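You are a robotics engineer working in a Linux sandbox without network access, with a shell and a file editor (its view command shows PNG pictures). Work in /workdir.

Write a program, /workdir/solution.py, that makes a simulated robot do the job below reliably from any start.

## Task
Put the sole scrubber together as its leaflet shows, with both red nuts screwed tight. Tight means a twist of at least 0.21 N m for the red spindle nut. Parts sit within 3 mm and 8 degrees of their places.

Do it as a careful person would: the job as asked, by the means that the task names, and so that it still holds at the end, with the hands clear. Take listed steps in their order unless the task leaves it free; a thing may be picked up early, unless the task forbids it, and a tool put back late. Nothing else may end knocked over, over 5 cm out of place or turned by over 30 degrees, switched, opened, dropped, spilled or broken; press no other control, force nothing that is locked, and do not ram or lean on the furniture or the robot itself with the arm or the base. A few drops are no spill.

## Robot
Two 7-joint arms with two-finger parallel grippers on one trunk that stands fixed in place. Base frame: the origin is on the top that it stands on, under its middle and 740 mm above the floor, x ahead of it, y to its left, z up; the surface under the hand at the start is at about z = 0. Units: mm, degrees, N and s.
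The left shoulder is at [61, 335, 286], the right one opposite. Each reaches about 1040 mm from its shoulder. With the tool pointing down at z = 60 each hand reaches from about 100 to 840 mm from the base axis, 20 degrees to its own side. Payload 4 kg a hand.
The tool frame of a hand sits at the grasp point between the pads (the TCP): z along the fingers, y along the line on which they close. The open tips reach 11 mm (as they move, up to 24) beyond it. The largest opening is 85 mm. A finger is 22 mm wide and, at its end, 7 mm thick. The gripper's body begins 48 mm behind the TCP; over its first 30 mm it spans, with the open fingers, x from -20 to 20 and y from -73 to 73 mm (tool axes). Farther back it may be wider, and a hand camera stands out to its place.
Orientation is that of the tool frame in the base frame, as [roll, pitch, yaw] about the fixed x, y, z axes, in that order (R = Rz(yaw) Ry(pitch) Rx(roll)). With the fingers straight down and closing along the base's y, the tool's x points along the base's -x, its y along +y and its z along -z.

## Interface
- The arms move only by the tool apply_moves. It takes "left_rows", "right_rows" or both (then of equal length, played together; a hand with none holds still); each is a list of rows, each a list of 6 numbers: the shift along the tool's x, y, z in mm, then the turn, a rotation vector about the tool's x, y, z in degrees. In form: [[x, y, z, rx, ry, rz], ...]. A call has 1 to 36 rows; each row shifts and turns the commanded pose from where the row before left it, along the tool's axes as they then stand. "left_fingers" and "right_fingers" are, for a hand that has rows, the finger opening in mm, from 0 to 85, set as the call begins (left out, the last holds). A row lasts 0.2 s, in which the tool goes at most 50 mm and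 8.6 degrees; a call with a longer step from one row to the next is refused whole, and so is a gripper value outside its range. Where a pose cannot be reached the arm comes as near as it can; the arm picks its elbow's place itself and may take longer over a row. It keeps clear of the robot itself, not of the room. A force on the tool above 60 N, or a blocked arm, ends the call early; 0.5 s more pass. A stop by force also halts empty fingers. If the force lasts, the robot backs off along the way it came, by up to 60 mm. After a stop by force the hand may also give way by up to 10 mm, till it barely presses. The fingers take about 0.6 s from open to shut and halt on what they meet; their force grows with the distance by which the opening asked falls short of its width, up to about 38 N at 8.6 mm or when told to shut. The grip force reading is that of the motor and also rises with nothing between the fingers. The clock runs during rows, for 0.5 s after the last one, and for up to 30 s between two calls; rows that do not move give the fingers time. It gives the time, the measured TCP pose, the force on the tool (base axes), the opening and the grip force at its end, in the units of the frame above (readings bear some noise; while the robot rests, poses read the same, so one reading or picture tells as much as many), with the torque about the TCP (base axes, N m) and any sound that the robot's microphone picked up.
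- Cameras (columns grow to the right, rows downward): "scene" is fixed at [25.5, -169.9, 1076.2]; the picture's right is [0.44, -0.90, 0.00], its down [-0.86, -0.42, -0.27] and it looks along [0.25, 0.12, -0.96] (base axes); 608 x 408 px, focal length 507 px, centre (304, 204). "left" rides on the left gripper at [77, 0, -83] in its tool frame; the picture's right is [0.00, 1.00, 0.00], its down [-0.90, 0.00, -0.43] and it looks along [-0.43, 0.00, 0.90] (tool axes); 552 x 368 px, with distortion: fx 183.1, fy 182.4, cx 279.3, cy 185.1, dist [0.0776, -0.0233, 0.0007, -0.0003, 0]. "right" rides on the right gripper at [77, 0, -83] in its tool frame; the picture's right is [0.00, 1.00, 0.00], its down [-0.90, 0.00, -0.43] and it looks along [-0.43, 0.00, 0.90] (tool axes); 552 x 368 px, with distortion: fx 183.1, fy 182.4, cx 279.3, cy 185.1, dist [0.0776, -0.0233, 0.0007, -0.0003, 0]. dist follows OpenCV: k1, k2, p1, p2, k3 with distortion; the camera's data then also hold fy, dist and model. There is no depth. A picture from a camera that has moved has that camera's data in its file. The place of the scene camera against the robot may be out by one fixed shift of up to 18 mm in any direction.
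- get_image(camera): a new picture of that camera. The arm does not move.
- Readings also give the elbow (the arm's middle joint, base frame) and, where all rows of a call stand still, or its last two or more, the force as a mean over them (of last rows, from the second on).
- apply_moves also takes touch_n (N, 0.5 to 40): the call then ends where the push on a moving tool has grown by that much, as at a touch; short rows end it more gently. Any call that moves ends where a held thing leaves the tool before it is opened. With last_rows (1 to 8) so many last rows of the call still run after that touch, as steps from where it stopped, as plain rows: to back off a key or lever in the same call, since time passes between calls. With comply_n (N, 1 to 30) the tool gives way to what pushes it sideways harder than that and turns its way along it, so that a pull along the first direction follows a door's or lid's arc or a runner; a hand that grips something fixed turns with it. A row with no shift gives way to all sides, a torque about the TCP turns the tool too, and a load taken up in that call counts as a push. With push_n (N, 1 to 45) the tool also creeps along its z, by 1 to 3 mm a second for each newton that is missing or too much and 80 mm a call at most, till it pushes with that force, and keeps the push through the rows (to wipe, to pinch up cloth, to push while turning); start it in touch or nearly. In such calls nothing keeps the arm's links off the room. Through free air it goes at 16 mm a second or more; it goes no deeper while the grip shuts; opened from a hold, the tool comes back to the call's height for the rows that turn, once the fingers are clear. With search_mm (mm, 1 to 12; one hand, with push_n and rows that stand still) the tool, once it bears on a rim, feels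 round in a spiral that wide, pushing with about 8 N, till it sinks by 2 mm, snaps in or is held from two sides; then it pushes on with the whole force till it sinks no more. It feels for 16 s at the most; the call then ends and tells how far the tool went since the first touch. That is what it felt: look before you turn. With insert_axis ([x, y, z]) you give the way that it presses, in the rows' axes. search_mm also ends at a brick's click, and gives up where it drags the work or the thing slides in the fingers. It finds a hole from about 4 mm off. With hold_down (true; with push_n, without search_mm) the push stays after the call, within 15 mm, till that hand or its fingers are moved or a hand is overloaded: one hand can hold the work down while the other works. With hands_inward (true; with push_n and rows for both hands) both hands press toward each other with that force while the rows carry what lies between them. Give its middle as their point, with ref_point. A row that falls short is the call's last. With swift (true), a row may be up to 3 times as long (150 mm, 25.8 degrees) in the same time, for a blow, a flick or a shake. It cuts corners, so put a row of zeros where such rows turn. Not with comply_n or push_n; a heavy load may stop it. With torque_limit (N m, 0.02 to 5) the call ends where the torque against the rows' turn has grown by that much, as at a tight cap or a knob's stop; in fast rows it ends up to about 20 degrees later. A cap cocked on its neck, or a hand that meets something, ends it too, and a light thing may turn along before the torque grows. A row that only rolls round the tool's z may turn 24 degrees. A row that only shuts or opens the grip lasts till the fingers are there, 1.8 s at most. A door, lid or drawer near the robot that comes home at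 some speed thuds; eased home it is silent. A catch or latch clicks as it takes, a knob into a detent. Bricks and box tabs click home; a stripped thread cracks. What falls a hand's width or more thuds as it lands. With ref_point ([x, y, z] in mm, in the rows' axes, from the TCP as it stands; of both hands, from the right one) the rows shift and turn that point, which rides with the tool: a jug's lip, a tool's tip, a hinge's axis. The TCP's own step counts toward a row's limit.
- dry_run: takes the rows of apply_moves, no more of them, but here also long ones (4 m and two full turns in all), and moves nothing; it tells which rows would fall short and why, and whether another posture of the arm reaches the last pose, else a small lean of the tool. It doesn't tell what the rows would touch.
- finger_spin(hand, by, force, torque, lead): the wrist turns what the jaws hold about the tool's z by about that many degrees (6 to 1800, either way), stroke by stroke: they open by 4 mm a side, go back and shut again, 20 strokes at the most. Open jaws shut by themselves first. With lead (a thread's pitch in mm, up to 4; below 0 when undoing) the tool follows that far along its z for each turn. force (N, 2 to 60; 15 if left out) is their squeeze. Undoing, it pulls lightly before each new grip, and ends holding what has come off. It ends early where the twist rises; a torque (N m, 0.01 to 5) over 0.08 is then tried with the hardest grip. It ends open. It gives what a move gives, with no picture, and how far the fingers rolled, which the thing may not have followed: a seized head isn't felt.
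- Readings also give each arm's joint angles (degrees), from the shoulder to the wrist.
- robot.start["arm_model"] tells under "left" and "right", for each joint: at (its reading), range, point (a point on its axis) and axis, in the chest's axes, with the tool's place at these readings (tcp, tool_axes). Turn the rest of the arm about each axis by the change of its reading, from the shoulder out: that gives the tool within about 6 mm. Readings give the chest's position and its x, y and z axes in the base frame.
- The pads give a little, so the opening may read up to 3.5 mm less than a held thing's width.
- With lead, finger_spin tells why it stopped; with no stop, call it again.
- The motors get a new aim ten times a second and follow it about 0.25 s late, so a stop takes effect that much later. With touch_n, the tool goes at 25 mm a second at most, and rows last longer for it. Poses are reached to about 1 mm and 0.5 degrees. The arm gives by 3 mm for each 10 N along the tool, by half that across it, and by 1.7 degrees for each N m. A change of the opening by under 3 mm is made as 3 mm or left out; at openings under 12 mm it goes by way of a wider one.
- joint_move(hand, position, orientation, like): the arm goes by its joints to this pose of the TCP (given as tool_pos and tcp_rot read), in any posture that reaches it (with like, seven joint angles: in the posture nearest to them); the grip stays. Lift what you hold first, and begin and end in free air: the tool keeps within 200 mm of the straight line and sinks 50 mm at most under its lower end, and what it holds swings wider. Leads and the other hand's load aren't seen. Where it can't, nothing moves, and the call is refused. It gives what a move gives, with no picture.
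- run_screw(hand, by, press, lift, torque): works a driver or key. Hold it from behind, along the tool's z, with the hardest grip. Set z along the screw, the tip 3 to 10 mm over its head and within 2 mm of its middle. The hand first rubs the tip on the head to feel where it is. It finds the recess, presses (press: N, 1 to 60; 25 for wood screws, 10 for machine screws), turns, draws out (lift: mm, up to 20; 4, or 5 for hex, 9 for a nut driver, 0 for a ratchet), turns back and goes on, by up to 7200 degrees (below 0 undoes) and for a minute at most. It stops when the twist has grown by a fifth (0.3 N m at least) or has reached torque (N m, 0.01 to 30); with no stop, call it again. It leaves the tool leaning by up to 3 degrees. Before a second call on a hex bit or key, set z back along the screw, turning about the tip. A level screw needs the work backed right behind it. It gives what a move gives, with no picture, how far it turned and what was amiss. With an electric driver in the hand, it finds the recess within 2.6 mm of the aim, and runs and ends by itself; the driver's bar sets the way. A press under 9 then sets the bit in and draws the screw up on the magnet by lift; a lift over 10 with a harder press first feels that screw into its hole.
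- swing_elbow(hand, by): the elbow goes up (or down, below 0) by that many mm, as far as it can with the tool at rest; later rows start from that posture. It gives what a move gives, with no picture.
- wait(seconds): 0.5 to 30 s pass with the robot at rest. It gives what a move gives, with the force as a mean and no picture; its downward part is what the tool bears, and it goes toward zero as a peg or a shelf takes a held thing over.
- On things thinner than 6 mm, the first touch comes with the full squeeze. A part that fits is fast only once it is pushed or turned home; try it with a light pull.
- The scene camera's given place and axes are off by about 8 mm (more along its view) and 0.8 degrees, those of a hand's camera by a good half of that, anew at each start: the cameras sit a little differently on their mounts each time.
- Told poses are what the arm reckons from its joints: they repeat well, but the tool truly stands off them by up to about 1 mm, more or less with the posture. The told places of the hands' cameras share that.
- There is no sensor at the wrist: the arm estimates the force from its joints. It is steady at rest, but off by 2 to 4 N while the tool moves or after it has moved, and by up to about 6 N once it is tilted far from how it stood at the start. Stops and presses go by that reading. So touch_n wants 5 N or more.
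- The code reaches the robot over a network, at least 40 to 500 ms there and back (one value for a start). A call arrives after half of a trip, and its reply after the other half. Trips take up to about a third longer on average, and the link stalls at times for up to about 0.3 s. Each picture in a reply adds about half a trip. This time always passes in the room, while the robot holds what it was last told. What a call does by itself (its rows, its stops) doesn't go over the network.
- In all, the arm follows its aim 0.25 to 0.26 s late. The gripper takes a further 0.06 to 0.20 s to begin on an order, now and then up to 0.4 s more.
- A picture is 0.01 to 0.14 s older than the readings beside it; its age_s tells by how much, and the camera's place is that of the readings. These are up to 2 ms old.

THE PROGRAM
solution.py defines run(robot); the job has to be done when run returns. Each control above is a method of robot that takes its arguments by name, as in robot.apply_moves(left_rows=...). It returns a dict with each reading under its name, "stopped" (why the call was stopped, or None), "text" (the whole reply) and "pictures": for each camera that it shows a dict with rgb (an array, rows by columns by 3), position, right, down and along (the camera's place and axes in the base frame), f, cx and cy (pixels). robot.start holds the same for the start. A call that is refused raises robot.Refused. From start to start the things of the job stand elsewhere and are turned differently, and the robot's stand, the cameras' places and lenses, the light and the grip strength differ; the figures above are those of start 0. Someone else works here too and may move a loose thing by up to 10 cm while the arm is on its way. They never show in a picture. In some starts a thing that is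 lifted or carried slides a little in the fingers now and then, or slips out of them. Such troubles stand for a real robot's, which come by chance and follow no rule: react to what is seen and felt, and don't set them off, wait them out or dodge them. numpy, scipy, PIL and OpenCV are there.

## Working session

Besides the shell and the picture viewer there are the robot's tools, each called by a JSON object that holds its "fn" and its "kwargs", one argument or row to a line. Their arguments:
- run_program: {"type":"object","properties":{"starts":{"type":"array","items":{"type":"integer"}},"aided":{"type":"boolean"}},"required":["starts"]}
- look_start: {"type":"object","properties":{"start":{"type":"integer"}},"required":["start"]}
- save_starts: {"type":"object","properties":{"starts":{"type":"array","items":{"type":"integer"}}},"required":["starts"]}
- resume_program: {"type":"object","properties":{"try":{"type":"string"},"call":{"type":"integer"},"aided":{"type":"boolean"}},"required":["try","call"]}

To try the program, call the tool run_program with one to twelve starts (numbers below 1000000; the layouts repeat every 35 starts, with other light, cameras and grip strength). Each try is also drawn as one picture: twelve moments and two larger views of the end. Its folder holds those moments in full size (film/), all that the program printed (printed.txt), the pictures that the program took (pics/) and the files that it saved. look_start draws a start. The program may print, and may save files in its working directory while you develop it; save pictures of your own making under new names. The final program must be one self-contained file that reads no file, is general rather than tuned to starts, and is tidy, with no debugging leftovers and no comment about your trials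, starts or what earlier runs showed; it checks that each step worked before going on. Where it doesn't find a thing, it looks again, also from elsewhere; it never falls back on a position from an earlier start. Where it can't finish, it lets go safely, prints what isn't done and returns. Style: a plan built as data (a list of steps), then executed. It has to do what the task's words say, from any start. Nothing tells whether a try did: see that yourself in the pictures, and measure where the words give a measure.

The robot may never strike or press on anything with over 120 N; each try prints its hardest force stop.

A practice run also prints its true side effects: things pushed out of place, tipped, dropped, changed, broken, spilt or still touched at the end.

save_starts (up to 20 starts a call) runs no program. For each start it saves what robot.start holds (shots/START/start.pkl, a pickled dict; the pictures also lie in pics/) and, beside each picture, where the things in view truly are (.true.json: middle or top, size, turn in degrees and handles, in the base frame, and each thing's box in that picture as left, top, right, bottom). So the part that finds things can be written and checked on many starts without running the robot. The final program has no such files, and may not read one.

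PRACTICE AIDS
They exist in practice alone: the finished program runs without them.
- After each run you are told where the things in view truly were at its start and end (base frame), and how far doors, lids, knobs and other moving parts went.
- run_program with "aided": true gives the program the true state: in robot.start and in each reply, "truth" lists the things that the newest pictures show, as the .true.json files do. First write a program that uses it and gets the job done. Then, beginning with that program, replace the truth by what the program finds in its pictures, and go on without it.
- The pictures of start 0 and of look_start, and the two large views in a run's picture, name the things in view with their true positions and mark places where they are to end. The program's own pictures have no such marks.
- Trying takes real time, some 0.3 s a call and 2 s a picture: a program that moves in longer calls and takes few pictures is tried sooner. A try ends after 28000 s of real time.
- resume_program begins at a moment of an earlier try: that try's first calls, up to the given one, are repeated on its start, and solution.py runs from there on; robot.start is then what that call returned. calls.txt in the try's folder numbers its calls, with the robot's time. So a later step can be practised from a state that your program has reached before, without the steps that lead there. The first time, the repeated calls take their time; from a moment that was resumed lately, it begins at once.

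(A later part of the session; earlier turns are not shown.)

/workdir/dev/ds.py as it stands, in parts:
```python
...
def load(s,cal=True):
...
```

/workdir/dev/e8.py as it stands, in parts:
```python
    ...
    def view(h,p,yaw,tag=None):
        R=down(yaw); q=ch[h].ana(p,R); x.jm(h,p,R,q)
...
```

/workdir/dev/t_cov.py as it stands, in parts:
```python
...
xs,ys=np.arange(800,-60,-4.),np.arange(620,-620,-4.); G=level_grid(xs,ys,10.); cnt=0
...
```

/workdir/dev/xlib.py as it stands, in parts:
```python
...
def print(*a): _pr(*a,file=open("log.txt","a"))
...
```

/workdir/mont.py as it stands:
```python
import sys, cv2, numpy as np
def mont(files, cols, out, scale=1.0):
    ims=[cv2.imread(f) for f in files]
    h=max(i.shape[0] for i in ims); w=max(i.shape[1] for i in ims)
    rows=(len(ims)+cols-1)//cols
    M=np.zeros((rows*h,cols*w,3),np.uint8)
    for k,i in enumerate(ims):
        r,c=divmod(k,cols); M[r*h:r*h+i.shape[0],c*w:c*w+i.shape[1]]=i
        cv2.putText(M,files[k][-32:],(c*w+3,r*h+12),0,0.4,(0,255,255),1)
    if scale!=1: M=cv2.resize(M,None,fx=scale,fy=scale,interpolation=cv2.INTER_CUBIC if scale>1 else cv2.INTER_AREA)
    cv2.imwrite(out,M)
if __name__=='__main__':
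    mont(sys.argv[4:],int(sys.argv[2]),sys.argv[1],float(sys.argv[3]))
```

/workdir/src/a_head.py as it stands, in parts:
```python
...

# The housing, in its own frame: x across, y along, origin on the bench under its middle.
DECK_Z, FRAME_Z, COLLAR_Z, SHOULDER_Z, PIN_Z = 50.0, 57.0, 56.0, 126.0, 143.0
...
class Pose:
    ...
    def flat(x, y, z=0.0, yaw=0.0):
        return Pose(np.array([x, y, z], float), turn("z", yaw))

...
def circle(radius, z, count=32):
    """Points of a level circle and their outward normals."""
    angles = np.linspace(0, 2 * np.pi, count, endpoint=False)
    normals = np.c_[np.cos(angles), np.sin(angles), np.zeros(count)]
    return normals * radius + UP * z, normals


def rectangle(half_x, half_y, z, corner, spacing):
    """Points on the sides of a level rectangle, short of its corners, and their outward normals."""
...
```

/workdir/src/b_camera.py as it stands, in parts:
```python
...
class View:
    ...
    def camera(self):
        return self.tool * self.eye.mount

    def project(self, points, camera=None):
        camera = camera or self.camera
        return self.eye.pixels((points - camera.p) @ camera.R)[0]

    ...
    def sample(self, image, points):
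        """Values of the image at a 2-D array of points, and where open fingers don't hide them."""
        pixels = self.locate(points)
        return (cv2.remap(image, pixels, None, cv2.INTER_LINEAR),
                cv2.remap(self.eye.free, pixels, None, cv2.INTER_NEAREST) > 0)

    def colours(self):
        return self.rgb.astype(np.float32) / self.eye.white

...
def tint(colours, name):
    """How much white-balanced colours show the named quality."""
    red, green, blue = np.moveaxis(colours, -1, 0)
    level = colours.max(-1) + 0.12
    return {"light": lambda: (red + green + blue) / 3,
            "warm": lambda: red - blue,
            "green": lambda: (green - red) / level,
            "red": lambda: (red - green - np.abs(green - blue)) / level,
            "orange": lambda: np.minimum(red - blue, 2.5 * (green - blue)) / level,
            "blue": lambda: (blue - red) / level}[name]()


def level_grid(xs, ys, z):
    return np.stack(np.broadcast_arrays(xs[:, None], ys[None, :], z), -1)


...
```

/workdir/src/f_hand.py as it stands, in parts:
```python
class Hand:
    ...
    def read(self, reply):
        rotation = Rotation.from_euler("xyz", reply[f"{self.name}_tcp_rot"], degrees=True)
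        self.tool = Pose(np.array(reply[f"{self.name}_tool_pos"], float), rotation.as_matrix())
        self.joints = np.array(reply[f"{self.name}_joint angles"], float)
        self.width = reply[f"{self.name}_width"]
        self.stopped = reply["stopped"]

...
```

View /workdir/viz/m1.png

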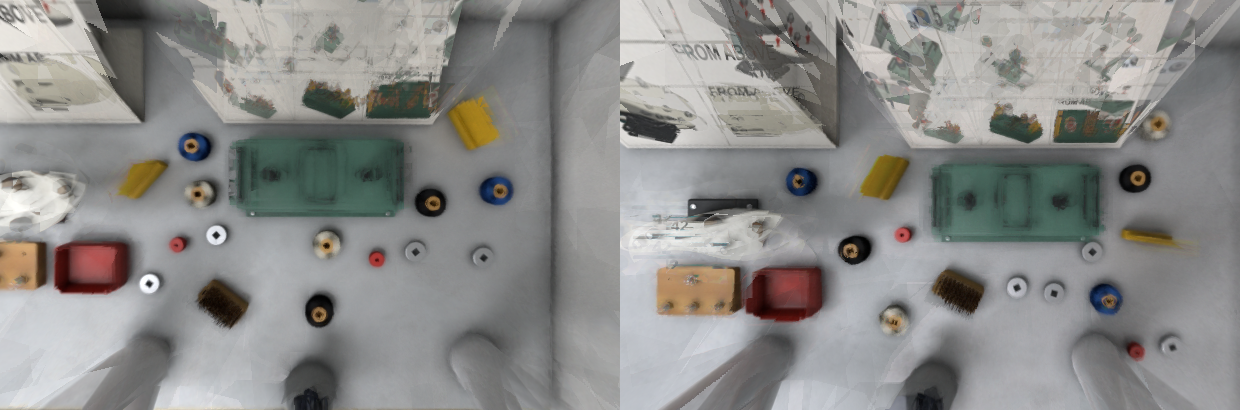

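```bash
cd /workdir && ls runs/009_start0 | head -60; python mont.py viz/m1.png 3 0.9 runs/008_start0/x00* runs/008_start0/x02* runs/008_start0/x03* runs/008_start0/x21* runs/008_start0/x23* runs/008_start0/x27* runs/008_start0/x35* runs/008_start0/x37* runs/008_start0/x34*
```

```text
calls.txt
film
film.png
log.txt
pics
printed.txt
shots.pkl
solution.py
x00_left_flange_pre.png
x01_left_flange_grip.png
x02_left_flange_over.png
x03_left_flange_in.png
x04_left_flange_after.png
x05_right_guard_pre.png
x06_right_guard_grip.png
x07_right_guard_over.png
x08_right_guard_in.png
x09_right_guard_after.png
x10_right_brush_pre.png
x11_right_brush_grip.png
x12_right_brush_over.png
x13_right_brush_in.png
x14_right_brush_after.png
x15_right_nut_pre.png
x16_right_nut_grip.png
x17_right_nut_over.png
x18_right_nut_in.png
x19_right_spin.png
x20_right_spin.png
x21_right_spin.png
```

View /workdir/viz/m1.png

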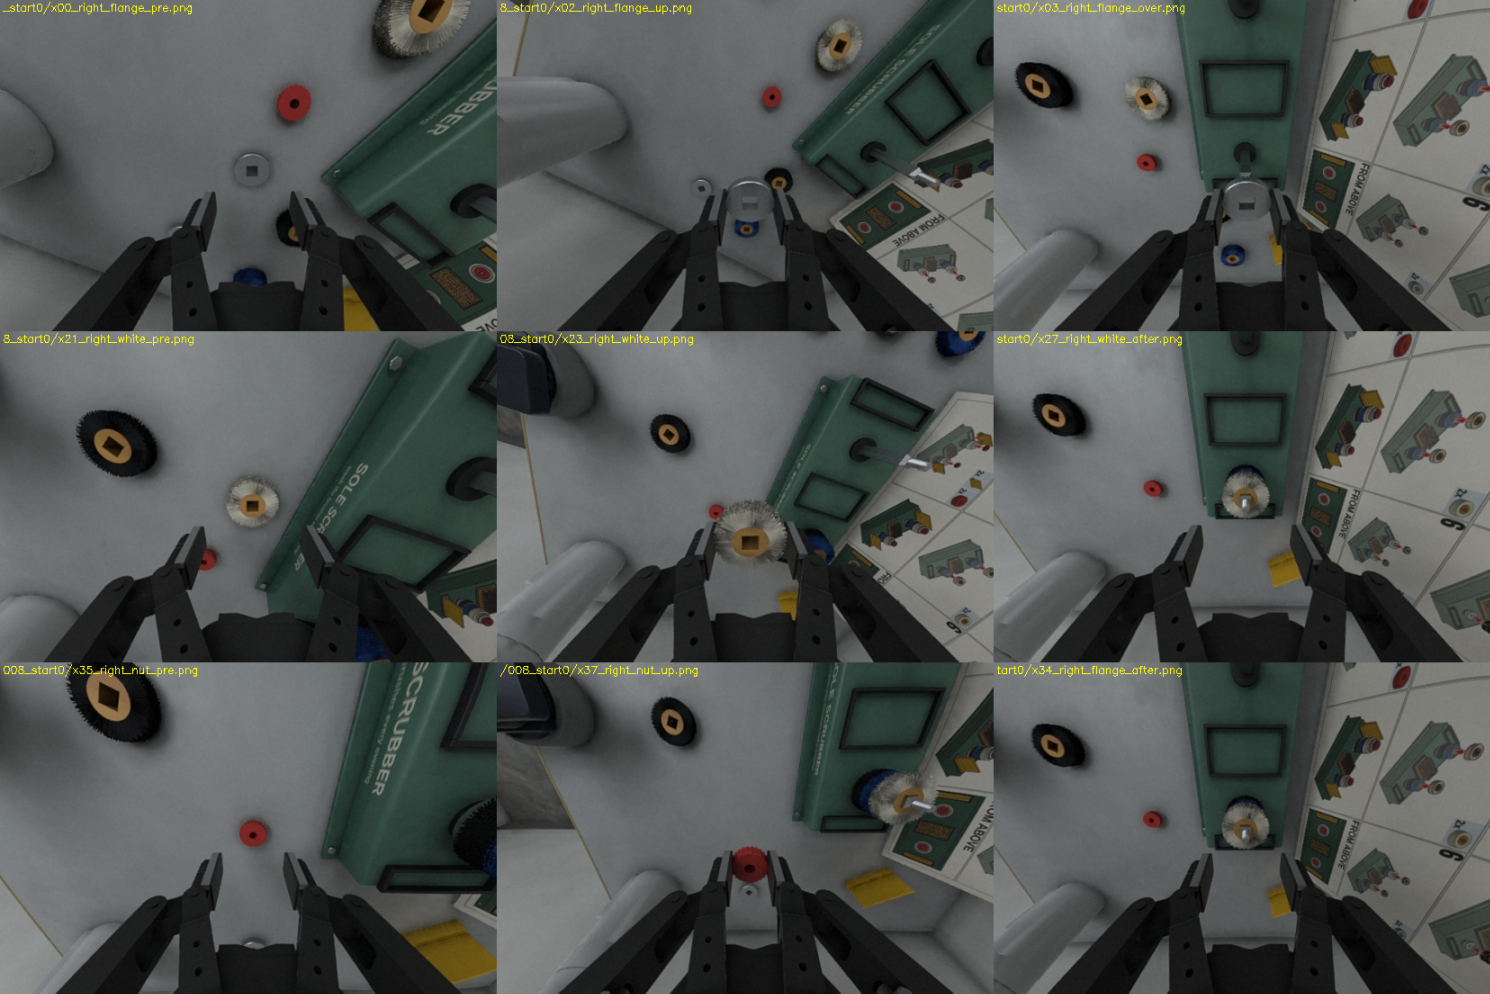

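```bash
cd /workdir && python mont.py viz/m1.png 3 0.9 runs/009_start0/x05* runs/009_start0/x06* runs/009_start0/x07* runs/009_start0/x09* runs/009_start0/x10* runs/009_start0/x11* runs/009_start0/x12* runs/009_start0/x14* runs/009_start0/x21*
```

```text
(no output)
```

View /workdir/viz/m1.png

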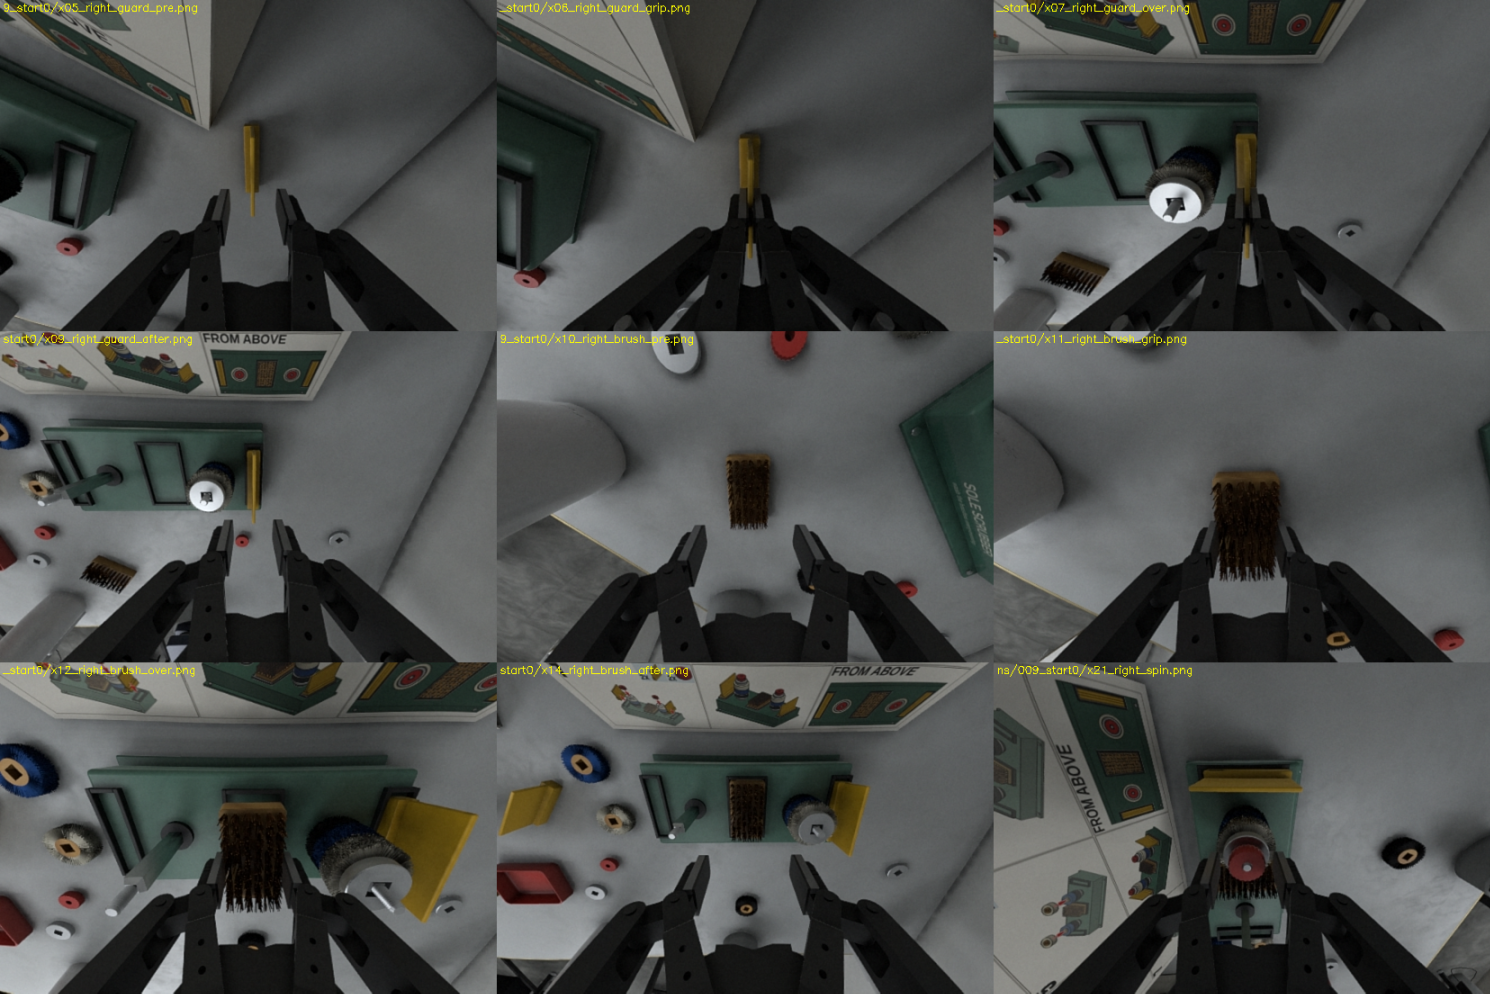

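```bash
cd /workdir && cat > dev/t_col.py <<'E'
exec(open('dev/ds.py').read())
import collections
D=collections.defaultdict(list)
for s in range(20):
    st,eyes,views,T,H=load(s)
    for t in T:
        n=t['name']; P=Pose.flat(*t['centre'][:2],0,t['yaw'])
        if 'ring' in n: sets={'hub':circle(11.5,18,12)[0],n:circle(21,18,12)[0],'ringhole':circle(3,18,12)[0]}
        elif n=='flange': sets={'flange':circle(14,9,12)[0],'flhole':circle(3,9,12)[0]}
        elif 'nut' in n: sets={'nut':circle(9,14,12)[0]}
        elif 'guard' in n: sets={'guard':np.array([[0,y,z] for y in(-30,0,30) for z in (10,25,40,50)])}
        elif 'sole brush' in n: sets={'bristle':np.array([[x,y,25] for y in(-30,-10,10,30) for x in (-12,0,12)])}
        else: continue
        sets['bench']=circle(max(t['size'][:2])/2+12,0,12)[0]
        for v in views:
            if np.linalg.norm(v.camera.p-P.p)>450: continue
            col=v.colours()
            for k,p in sets.items():
                c,seen=v.sample(col,P(p)[None])
                if seen.all(): D[k].append(np.median(c[0],0))
for k,l in D.items():
    l=np.array(l); r,g,b=l.T; lev=l.max(1)+.12
    print(k,len(l))
    for nm,x in dict(light=l.mean(1),red=tint(l,'red'),orange=tint(l,'orange'),blue=tint(l,'blue'),yellow=(np.minimum(r,g*1.2)-b)/lev,hue=(g-b)/np.maximum(r-b,1e-3)).items(): print('   ',nm,np.percentile(x,[2,10,50,90,98]))
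E
time python dev/t_col.py
```

```text
hub 1040
    light [0.66 0.72 0.85 1.   1.11]
    red [-0.09 -0.07 -0.05 -0.01  0.02]
    orange [0.31 0.36 0.44 0.5  0.52]
    blue [-0.52 -0.5  -0.44 -0.36 -0.31]
    yellow [0.29 0.33 0.38 0.42 0.43]
    hue [0.47 0.51 0.55 0.58 0.6 ]
black brush ring 309
    light [0.08 0.1  0.13 0.16 0.19]
    red [-0.11 -0.07 -0.02  0.02  0.05]
    orange [-0.18 -0.13 -0.05  0.04  0.1 ]
    blue [-0.1  -0.06  0.01  0.07  0.11]
    yellow [-0.11 -0.07 -0.01  0.05  0.1 ]
    hue [-19.37 -14.11  -3.93   0.72   2.74]
ringhole 1080
    light [0.04 0.06 0.11 0.24 0.3 ]
    red [-0.12 -0.09  0.01  0.13  0.2 ]
    orange [0.2  0.36 0.56 0.65 0.69]
    blue [-0.69 -0.65 -0.56 -0.39 -0.22]
    yellow [0.13 0.2  0.33 0.46 0.49]
    hue [0.29 0.37 0.49 0.58 0.61]
bench 2267
    light [0.63 0.78 0.96 1.15 1.27]
    red [-0.14 -0.04 -0.02  0.    0.03]
    orange [-0.14 -0.06 -0.03  0.    0.05]
    blue [-0.06 -0.01  0.02  0.04  0.1 ]
    yellow [-0.1  -0.04 -0.02  0.01  0.06]
    hue [-48.62 -27.15 -10.79   0.94   8.04]
blue brush ring 364
    light [0.33 0.35 0.41 0.46 0.49]
    red [-0.66 -0.64 -0.62 -0.59 -0.55]
    orange [-1.07 -1.03 -0.99 -0.94 -0.89]
    blue [0.55 0.59 0.62 0.64 0.66]
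    yellow [-0.66 -0.64 -0.62 -0.59 -0.55]
    hue [-372.48 -352.7  -314.69 -274.04 -249.86]
white brush ring 315
    light [0.8  0.88 1.   1.12 1.2 ]
    red [-0.07 -0.06 -0.04 -0.03 -0.02]
    orange [0.07 0.08 0.09 0.1  0.11]
    blue [-0.11 -0.1  -0.09 -0.08 -0.07]
    yellow [0.07 0.08 0.09 0.1  0.11]
    hue [0.61 0.66 0.75 0.85 0.9 ]
flange 726
    light [0.81 0.88 1.12 2.09 2.42]
    red [-0.06 -0.05 -0.03 -0.01 -0.01]
    orange [-0.12 -0.1  -0.05 -0.02 -0.01]
    blue [0.   0.01 0.03 0.05 0.06]
    yellow [-0.06 -0.05 -0.03 -0.01 -0.  ]
    hue [-119.07  -81.5   -24.88   -4.12    0.76]
flhole 796
    light [0.16 0.21 0.3  0.4  0.49]
    red [-0.12 -0.07 -0.03 -0.01  0.02]
    orange [-0.16 -0.09 -0.03  0.01  0.05]
    blue [-0.05 -0.02  0.02  0.07  0.12]
    yellow [-0.12 -0.07 -0.02  0.02  0.05]
    hue [-31.04 -15.93  -4.13   2.29   6.27]
guard 308
    light [0.42 0.47 0.63 0.94 1.08]
    red [-0.36 -0.35 -0.29 -0.23 -0.19]
    orange [0.53 0.58 0.66 0.73 0.76]
    blue [-0.76 -0.73 -0.66 -0.58 -0.53]
    yellow [0.51 0.55 0.61 0.67 0.7 ]
    hue [0.68 0.69 0.72 0.74 0.76]
bristle 170
    light [0.05 0.07 0.12 0.17 0.21]
    red [-0.03 -0.01  0.06  0.12  0.16]
    orange [0.24 0.3  0.42 0.5  0.53]
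    blue [-0.53 -0.5  -0.43 -0.32 -0.27]
    yellow [0.14 0.18 0.26 0.32 0.35]
    hue [0.3  0.35 0.43 0.51 0.54]
nut 380
    light [0.49 0.55 0.68 0.89 1.01]
    red [0.4  0.46 0.56 0.61 0.62]
    orange [-0.02 -0.    0.04  0.06  0.08]
    blue [-0.66 -0.65 -0.6  -0.46 -0.4 ]
    yellow [0.07 0.07 0.08 0.09 0.1 ]
    hue [-0.01 -0.    0.02  0.04  0.05]
real	1m28.660s
user	1m34.359s
sys	0m1.366s
```

```bash
cd /workdir && python - <<'E'
import re
s=open('src/b_camera.py').read()
s=s.replace('''            "blue": lambda''','''            "yellow": lambda: (np.minimum(red, green) - blue) / level,
            "blue": lambda''')
open('src/b_camera.py','w').write(s)
E
cat > src/c_parts.py <<'E'
# ---------------------------------------------------------------- finding the parts

def ramp(values, low, high):
    return np.clip((values - low) / (high - low), 0, 1)


def band(image, inner, outer):
    """Mean of a bench map over a ring round each cell."""
    reach = int(outer / CELL)
    radius = np.hypot(*np.mgrid[-reach:reach + 1, -reach:reach + 1]) * CELL
    kernel = ((radius >= inner) & (radius <= outer)).astype(np.float32)
    return cv2.filter2D(image, -1, kernel / kernel.sum())


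def evidence(view, xs, ys):
    """For each kind a map of how much the view speaks for such a part there, and a map of what it sees."""
    colours = view.colours()
    flange, seen = view.sample(colours, level_grid(xs, ys, KINDS["flange"].height))
    light = tint(flange, "light")
    face = band(light, 10.5, 17) + 0.05
    blemish = band(np.abs(light / face - 1) + np.abs(tint(flange, "blue")) + np.abs(tint(flange, "green")), 10.5, 17)
    maps = {"flange": ramp(1 - band(light, 0, 4.5) / face - 1.5 * blemish, 0.15, 0.35) * ramp(face, 0.4, 0.6)}

    red = ramp(tint(flange, "red"), 0.2, 0.35)
    maps["nut"] = ramp(band(red, 5, 12) - 1.5 * band(red, 20, 28), 0.45, 0.7)

    ring = view.sample(colours, level_grid(xs, ys, KINDS["white ring"].height))[0]
    light, orange = tint(ring, "light"), ramp(tint(ring, "orange"), 0.15, 0.3)
    hub = ramp(band(orange, 9.5, 13) - band(orange, 18, 25), 0.5, 0.7)
    hub *= ramp(1 - band(light, 0, 4.5) / (band(light, 9.5, 13) + 0.05), 0.2, 0.4)
    blue, bright = ramp(band(tint(ring, "blue"), 18, 25), 0.25, 0.4), ramp(band(light, 18, 25), 0.35, 0.55)
    maps["blue ring"] = hub * blue
    maps["white ring"] = hub * (1 - blue) * bright
    maps["black ring"] = hub * (1 - blue) * (1 - bright)

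    yellow = ramp(tint(colours, "yellow"), 0.25, 0.38)
    brown = cv2.blur(colours, (3, 3))
    brown = ramp(tint(brown, "orange"), 0.12, 0.25) * (1 - yellow)
    bristles = brown * ramp(tint(cv2.blur(colours, (3, 3)), "light"), 0.45, 0.3)
    for name, layers in (("guard", ((yellow, 5), (yellow, 30), (yellow, 52))), ("brush", ((brown, 8), (bristles, 26)))):
        maps[name] = np.min([view.sample(image, level_grid(xs, ys, z))[0] for image, z in layers], 0)
    return maps, band(seen.astype(np.float32), 0, 14) > 0.9
E
cat >> src/a_head.py <<'E'
E
python - <<'E'
s=open('/workdir/src/a_head.py').read()
s=s.replace('''# The housing, in its own''','''
@dataclass(frozen=True)
class Kind:
    half: tuple  # half sizes across and along; the fingers close across
    height: float
    period: float  # the turn after which it fits again; 0 if it fits at any turn
    round: bool = True


RING = Kind((27.5, 27.5), 18.0, 90.0)
KINDS = {"flange": Kind((20.0, 20.0), 9.0, 90.0), "black ring": RING, "blue ring": RING, "white ring": RING,
         "nut": Kind((15.0, 15.0), 14.0, 0.0), "guard": Kind((9.0, 45.0), 62.0, 180.0, False),
         "brush": Kind((25.0, 45.0), 32.0, 180.0, False)}
CELL = 2.0  # of the bench maps

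# The housing, in its own''')
open('/workdir/src/a_head.py','w').write(s)
s=open('/workdir/dev/ds.py').read()
s+='''
def kindof(n):
    for k,v in {'black brush':'black ring','blue brush':'blue ring','white brush':'white ring','flange':'flange','nut':'nut','guard':'guard','sole brush':'brush'}.items():
        if k in n: return v
'''
open('/workdir/dev/ds.py','w').write(s)
E
cat > dev/t_ev.py <<'E'
exec(open('dev/ds.py').read())
ims=[]
for s in map(int,sys.argv[1:]):
    st,eyes,views,T,H=load(s); xs,ys=np.arange(-20,760,CELL),np.arange(-600,600,CELL); t=time.time()
    V={k:0 for k in KINDS}; N=0
    for v in views:
        m,seen=evidence(v,xs,ys); N=N+seen
        for k in m: V[k]=V[k]+seen*(cv2.dilate(m[k],np.ones((3,3))) if KINDS[k].round else m[k])
    print(s,time.time()-t)
    for k in V:
        S=V[k]/np.maximum(N,3); tr=[t for t in T if kindof(t['name'])==k]; S2=S.copy(); o=[]
        for t in tr:
            d=np.hypot(xs[:,None]-t['centre'][0],ys[None]-t['centre'][1]); i=np.unravel_index(np.argmax(S*(d<5)),S.shape); o.append('%.2f/%d'%(S[i],N[i])); S2[d<max(t['size'])/2+15]=0
        i=np.unravel_index(S2.argmax(),S.shape); print('  ',k,*o,'| false %.2f/%d'%(S2[i],N[i]),xs[i[0]],ys[i[1]])
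    f=lambda k:V[k]/np.maximum(N,3)
    ims.append((np.dstack([f('flange')+f('blue ring')+f('white ring'),f('guard')+f('flange')+f('black ring'),f('brush')+f('guard')+f('nut')]).clip(0,1)*255).astype(np.uint8)[::-1,::-1])
while len(ims)%2: ims.append(ims[0]*0)
cv2.imwrite('viz/m1.png',np.vstack([np.hstack(ims[i:i+2]) for i in range(0,len(ims),2)]))
E
time python dev/t_ev.py 0 8 10 18
```

```text
0 7.886004447937012
   flange 0.16/16 0.13/10 0.97/12 0.88/13 | false 0.42/7 344.0 492.0
   black ring 1.00/14 1.00/17 | false 0.07/8 210.0 196.0
   blue ring 1.00/16 1.00/12 | false 0.00/2 -20.0 -600.0
   white ring 1.00/15 1.00/17 | false 0.13/8 190.0 210.0
   nut 1.00/14 1.00/14 | false 0.13/10 644.0 44.0
   guard 1.00/11 1.00/11 | false 0.22/12 568.0 -118.0
   brush 0.92/7 | false 0.67/15 394.0 214.0
8 8.125939846038818
   flange 0.86/13 0.57/15 0.95/16 0.98/5 | false 0.38/4 732.0 -18.0
   black ring 0.99/13 1.00/16 | false 0.04/13 176.0 -78.0
   blue ring 1.00/7 0.86/7 | false 0.00/2 -20.0 -600.0
   white ring 1.00/7 1.00/6 | false 0.14/13 280.0 154.0
   nut 1.00/19 0.86/7 | false 0.14/11 592.0 -90.0
   guard 1.00/16 0.77/17 | false 0.39/11 520.0 -252.0
   brush 0.92/12 | false 0.56/7 412.0 258.0
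10 8.745801448822021
   flange 0.39/16 0.23/13 0.82/14 1.00/10 | false 0.35/7 342.0 496.0
   black ring 0.90/7 0.55/7 | false 0.16/8 216.0 -244.0
   blue ring 0.96/15 1.00/17 | false 0.00/2 -20.0 -600.0
   white ring 1.00/12 1.00/6 | false 0.21/8 588.0 270.0
   nut 1.00/13 1.00/13 | false 0.11/9 644.0 100.0
   guard 0.56/7 0.89/12 | false 0.27/12 560.0 -72.0
   brush 0.98/8 | false 0.72/7 150.0 294.0
18 7.946040153503418
   flange 0.38/13 0.11/9 0.89/9 1.00/10 | false 0.32/7 292.0 442.0
   black ring 1.00/16 1.00/15 | false 0.05/15 148.0 -200.0
   blue ring 0.97/12 1.00/6 | false 0.00/2 -20.0 -600.0
   white ring 0.50/6 1.00/18 | false 0.11/10 178.0 254.0
   nut 1.00/12 1.00/9 | false 0.16/10 596.0 10.0
   guard 0.98/9 0.93/11 | false 0.29/11 520.0 -154.0
   brush 0.92/10 | false 0.57/16 278.0 162.0
real	0m33.997s
user	0m31.104s
sys	0m4.052s
```

View /workdir/viz/m1.png

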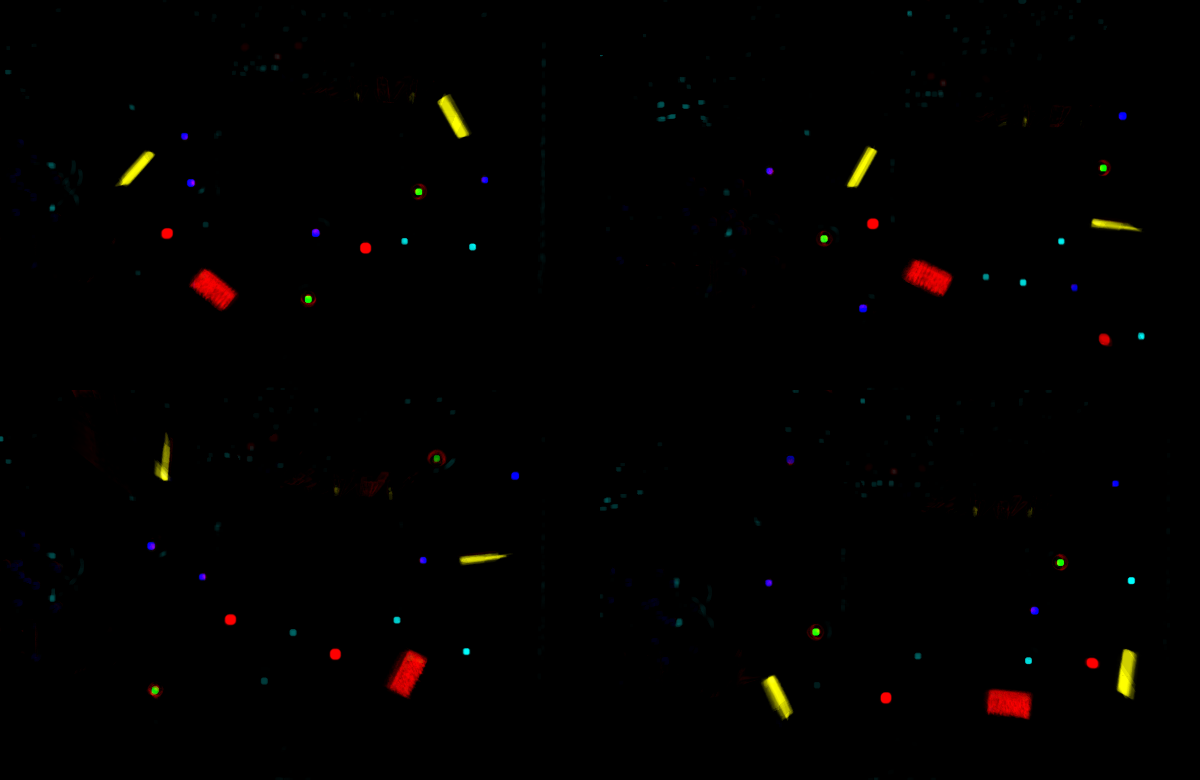

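```bash
cd /workdir && cat > dev/t_fl.py <<'E'
exec(open('dev/ds.py').read())
rows=[]
for s in map(int,sys.argv[1:]):
    st,eyes,views,T,H=load(s)
    for t in T:
        if t['name']!='flange': continue
        g=np.arange(-34,34.,1); G=level_grid(g+t['centre'][0],g+t['centre'][1],9.); L=[]
        for v in views:
            c,seen=v.sample(v.colours(),G)
            if seen.mean()>.9: L.append((c*110).clip(0,255).astype(np.uint8)[...,::-1])
        L=(L+[L[0]*0]*16)[:16]; rows.append(np.hstack(L))
cv2.imwrite('viz/m1.png',cv2.resize(np.vstack(rows),None,fx=1.3,fy=1.3))
E
python dev/t_fl.py 0 10 18
```

```text
(no output)
```

View /workdir/viz/m1.png

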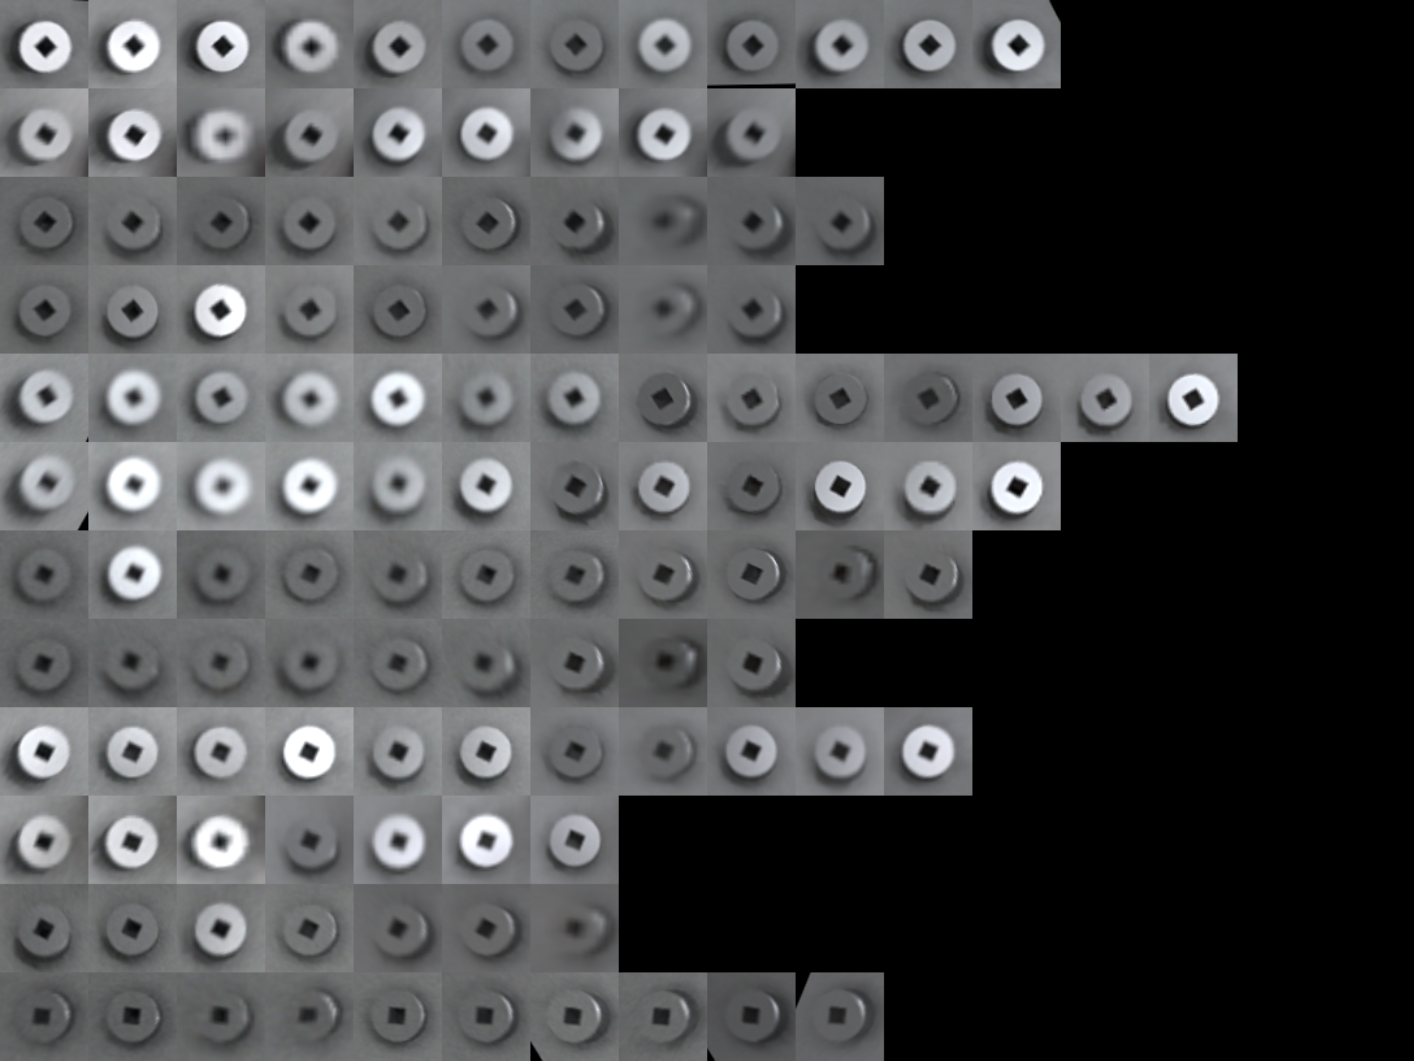

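```bash
cd /workdir && python - <<'E'
s=open('src/c_parts.py').read()
s=s.replace('''    face = band(light, 10.5, 17) + 0.05
    blemish = band(np.abs(light / face - 1) + np.abs(tint(flange, "blue")) + np.abs(tint(flange, "green")), 10.5, 17)
    maps = {"flange": ramp(1 - band(light, 0, 4.5) / face - 1.5 * blemish, 0.15, 0.35) * ramp(face, 0.4, 0.6)}
''','''    face = band(light, 10.5, 17) + 1e-3
    blemish = np.sqrt(np.abs(band(light * light, 10.5, 17) / face ** 2 - 1))
    blemish += band(np.abs(tint(flange, "blue")) + np.abs(tint(flange, "green")), 0, 17)
    maps = {"flange": ramp(1 - band(light, 0, 4.5) / face - 2 * blemish, 0.1, 0.35) * ramp(face, 0.4, 0.6)}
''')
open('src/c_parts.py','w').write(s)
E
(python dev/t_ev.py 0 1 2 3 4 5 6 7 8 9 > /tmp/a.txt & python dev/t_ev.py 10 11 12 13 14 15 16 17 18 19 > /tmp/b.txt; wait); cat /tmp/a.txt /tmp/b.txt | grep -E 'flange|^[0-9]' | paste - - ; cat /tmp/a.txt /tmp/b.txt | grep -vE 'flange|brush' | grep -E ' 0\.[0-7][0-9]/[0-9]+ .*\||false 0\.[3-9]|^[0-9]' | tr '\n' ';'
```

```text
0 9.174857139587402	   flange 1.00/16 0.94/11 0.98/13 1.00/13 | false 0.06/4 610.0 130.0
1 9.211424827575684	   flange 1.00/14 1.00/13 1.00/14 1.00/8 | false 0.07/5 730.0 -358.0
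2 9.062860012054443	   flange 1.00/13 1.00/12 0.68/16 1.00/13 | false 0.17/6 292.0 596.0
3 9.045729637145996	   flange 1.00/16 0.71/15 0.99/7 0.80/17 | false 0.07/4 626.0 148.0
4 8.493736028671265	   flange 1.00/13 1.00/15 1.00/12 1.00/8 | false 0.26/3 660.0 596.0
5 8.16071367263794	   flange 1.00/17 1.00/7 1.00/7 1.00/15 | false 0.02/5 734.0 -340.0
6 8.467730522155762	   flange 1.00/12 1.00/8 1.00/15 1.00/15 | false 0.10/6 610.0 202.0
7 9.793841123580933	   flange 1.00/9 1.00/10 0.98/14 1.00/14 | false 0.07/7 736.0 -316.0
8 9.83106803894043	   flange 1.00/13 1.00/15 1.00/15 0.99/6 | false 0.20/2 648.0 596.0
9 8.593535900115967	   flange 0.79/17 1.00/8 0.98/13 0.96/12 | false 0.33/2 604.0 596.0
10 9.435239553451538	   flange 1.00/16 1.00/13 1.00/14 1.00/10 | false 0.14/3 660.0 596.0
11 9.723866939544678	   flange 1.00/12 1.00/11 0.66/17 1.00/15 | false 0.16/5 756.0 152.0
12 9.47785472869873	   flange 1.00/9 1.00/17 1.00/19 1.00/14 | false 0.12/5 740.0 -316.0
13 8.955176830291748	   flange 0.98/13 1.00/12 1.00/16 1.00/7 | false 0.06/7 756.0 -40.0
14 8.581076860427856	   flange 1.00/7 1.00/7 1.00/14 1.00/10 | false 0.30/3 658.0 596.0
15 8.395222902297974	   flange 1.00/14 0.88/16 1.00/7 1.00/8 | false 0.06/4 610.0 150.0
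16 8.682433128356934	   flange 0.99/13 1.00/12 1.00/15 1.00/12 | false 0.11/5 370.0 596.0
17 9.986607074737549	   flange 1.00/9 1.00/13 0.94/9 0.70/17 | false 0.14/7 756.0 200.0
18 9.679545640945435	   flange 1.00/13 1.00/9 1.00/7 1.00/10 | false 0.17/6 756.0 210.0
19 8.875685453414917	   flange 0.94/12 0.98/13 0.88/16 0.96/12 | false 0.14/7 756.0 -42.0
0 9.174857139587402;1 9.211424827575684;2 9.062860012054443;   guard 0.73/13 1.00/12 | false 0.29/18 504.0 -52.0;3 9.045729637145996;4 8.493736028671265;5 8.16071367263794;6 8.467730522155762;7 9.793841123580933;   guard 1.00/16 0.85/15 | false 0.35/11 558.0 -174.0;8 9.83106803894043;   guard 1.00/16 0.77/17 | false 0.39/11 520.0 -252.0;9 8.593535900115967;10 9.435239553451538;   black ring 0.90/7 0.55/7 | false 0.16/8 216.0 -244.0;   guard 0.56/7 0.89/12 | false 0.27/12 560.0 -72.0;11 9.723866939544678;   guard 0.92/16 0.79/13 | false 0.19/6 562.0 -220.0;12 9.47785472869873;   white ring 1.00/10 1.00/12 | false 0.36/17 364.0 224.0;   nut 0.61/15 1.00/10 | false 0.16/11 638.0 58.0;13 8.955176830291748;14 8.581076860427856;15 8.395222902297974;   black ring 0.90/10 0.77/16 | false 0.06/14 250.0 -92.0;   guard 1.00/10 1.00/11 | false 0.37/6 566.0 -206.0;16 8.682433128356934;17 9.986607074737549;   guard 0.50/6 0.95/8 | false 0.22/12 518.0 -154.0;18 9.679545640945435;   white ring 0.50/6 1.00/18 | false 0.11/10 178.0 254.0;19 8.875685453414917;
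```

```bash
cd /workdir && cat > dev/t_geo.py <<'E'
exec(open('dev/ds.py').read())
def crop(v,P,lines,half=45,k=6,gain=2.):
    c=v.project(P([[0,0,15.]]))[0]; o=np.round(c-half).astype(int)
    im=cv2.getRectSubPix(v.rgb,(2*half,2*half),tuple(map(float,o+half-.5)))
    im=cv2.resize((im[...,::-1]*gain).clip(0,255).astype(np.uint8),None,fx=k,fy=k,interpolation=cv2.INTER_CUBIC)
    for pts,col in lines:
        for p in (v.project(P(pts))-o+.5)*k-.5: cv2.circle(im,(int(p[0]*16),int(p[1]*16)),16,col,-1,cv2.LINE_AA,4)
    return im
if __name__=='__main__':
  ims=[]
  for s,name in ((0,'guard'),(8,'guard'),(0,'brush'),(18,'brush')):
    st,eyes,views,T,H=load(s)
    t=[t for t in T if kindof(t['name'])==name][0]; P=Pose.flat(*t['centre'][:2],0,t['yaw'])
    vs=sorted([v for v in views if v.sample(v.eye.free,P(np.array([[[0,0,20.],[0,50,0],[0,-50,0]]])))[1].all()],key=lambda v:np.linalg.norm(v.camera.p-P.p))[:4]
    L=[(rectangle(9,45,0,0,9)[0],(0,0,255)),(rectangle(9,45,15,0,9)[0],(255,0,0)),(rectangle(2.5,45,62,0,9)[0],(0,255,0))] if name=='guard' else [(rectangle(25,45,0,0,9)[0],(0,0,255)),(rectangle(25,45,12,0,9)[0],(255,0,0)),(rectangle(22.5,42.5,32,0,9)[0],(0,255,0))]
    ims.append(np.hstack([crop(v,P,L,55,3) for v in vs]))
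  cv2.imwrite('viz/m1.png',np.vstack(ims))
E
python dev/t_geo.py
```

```text
(no output)
```

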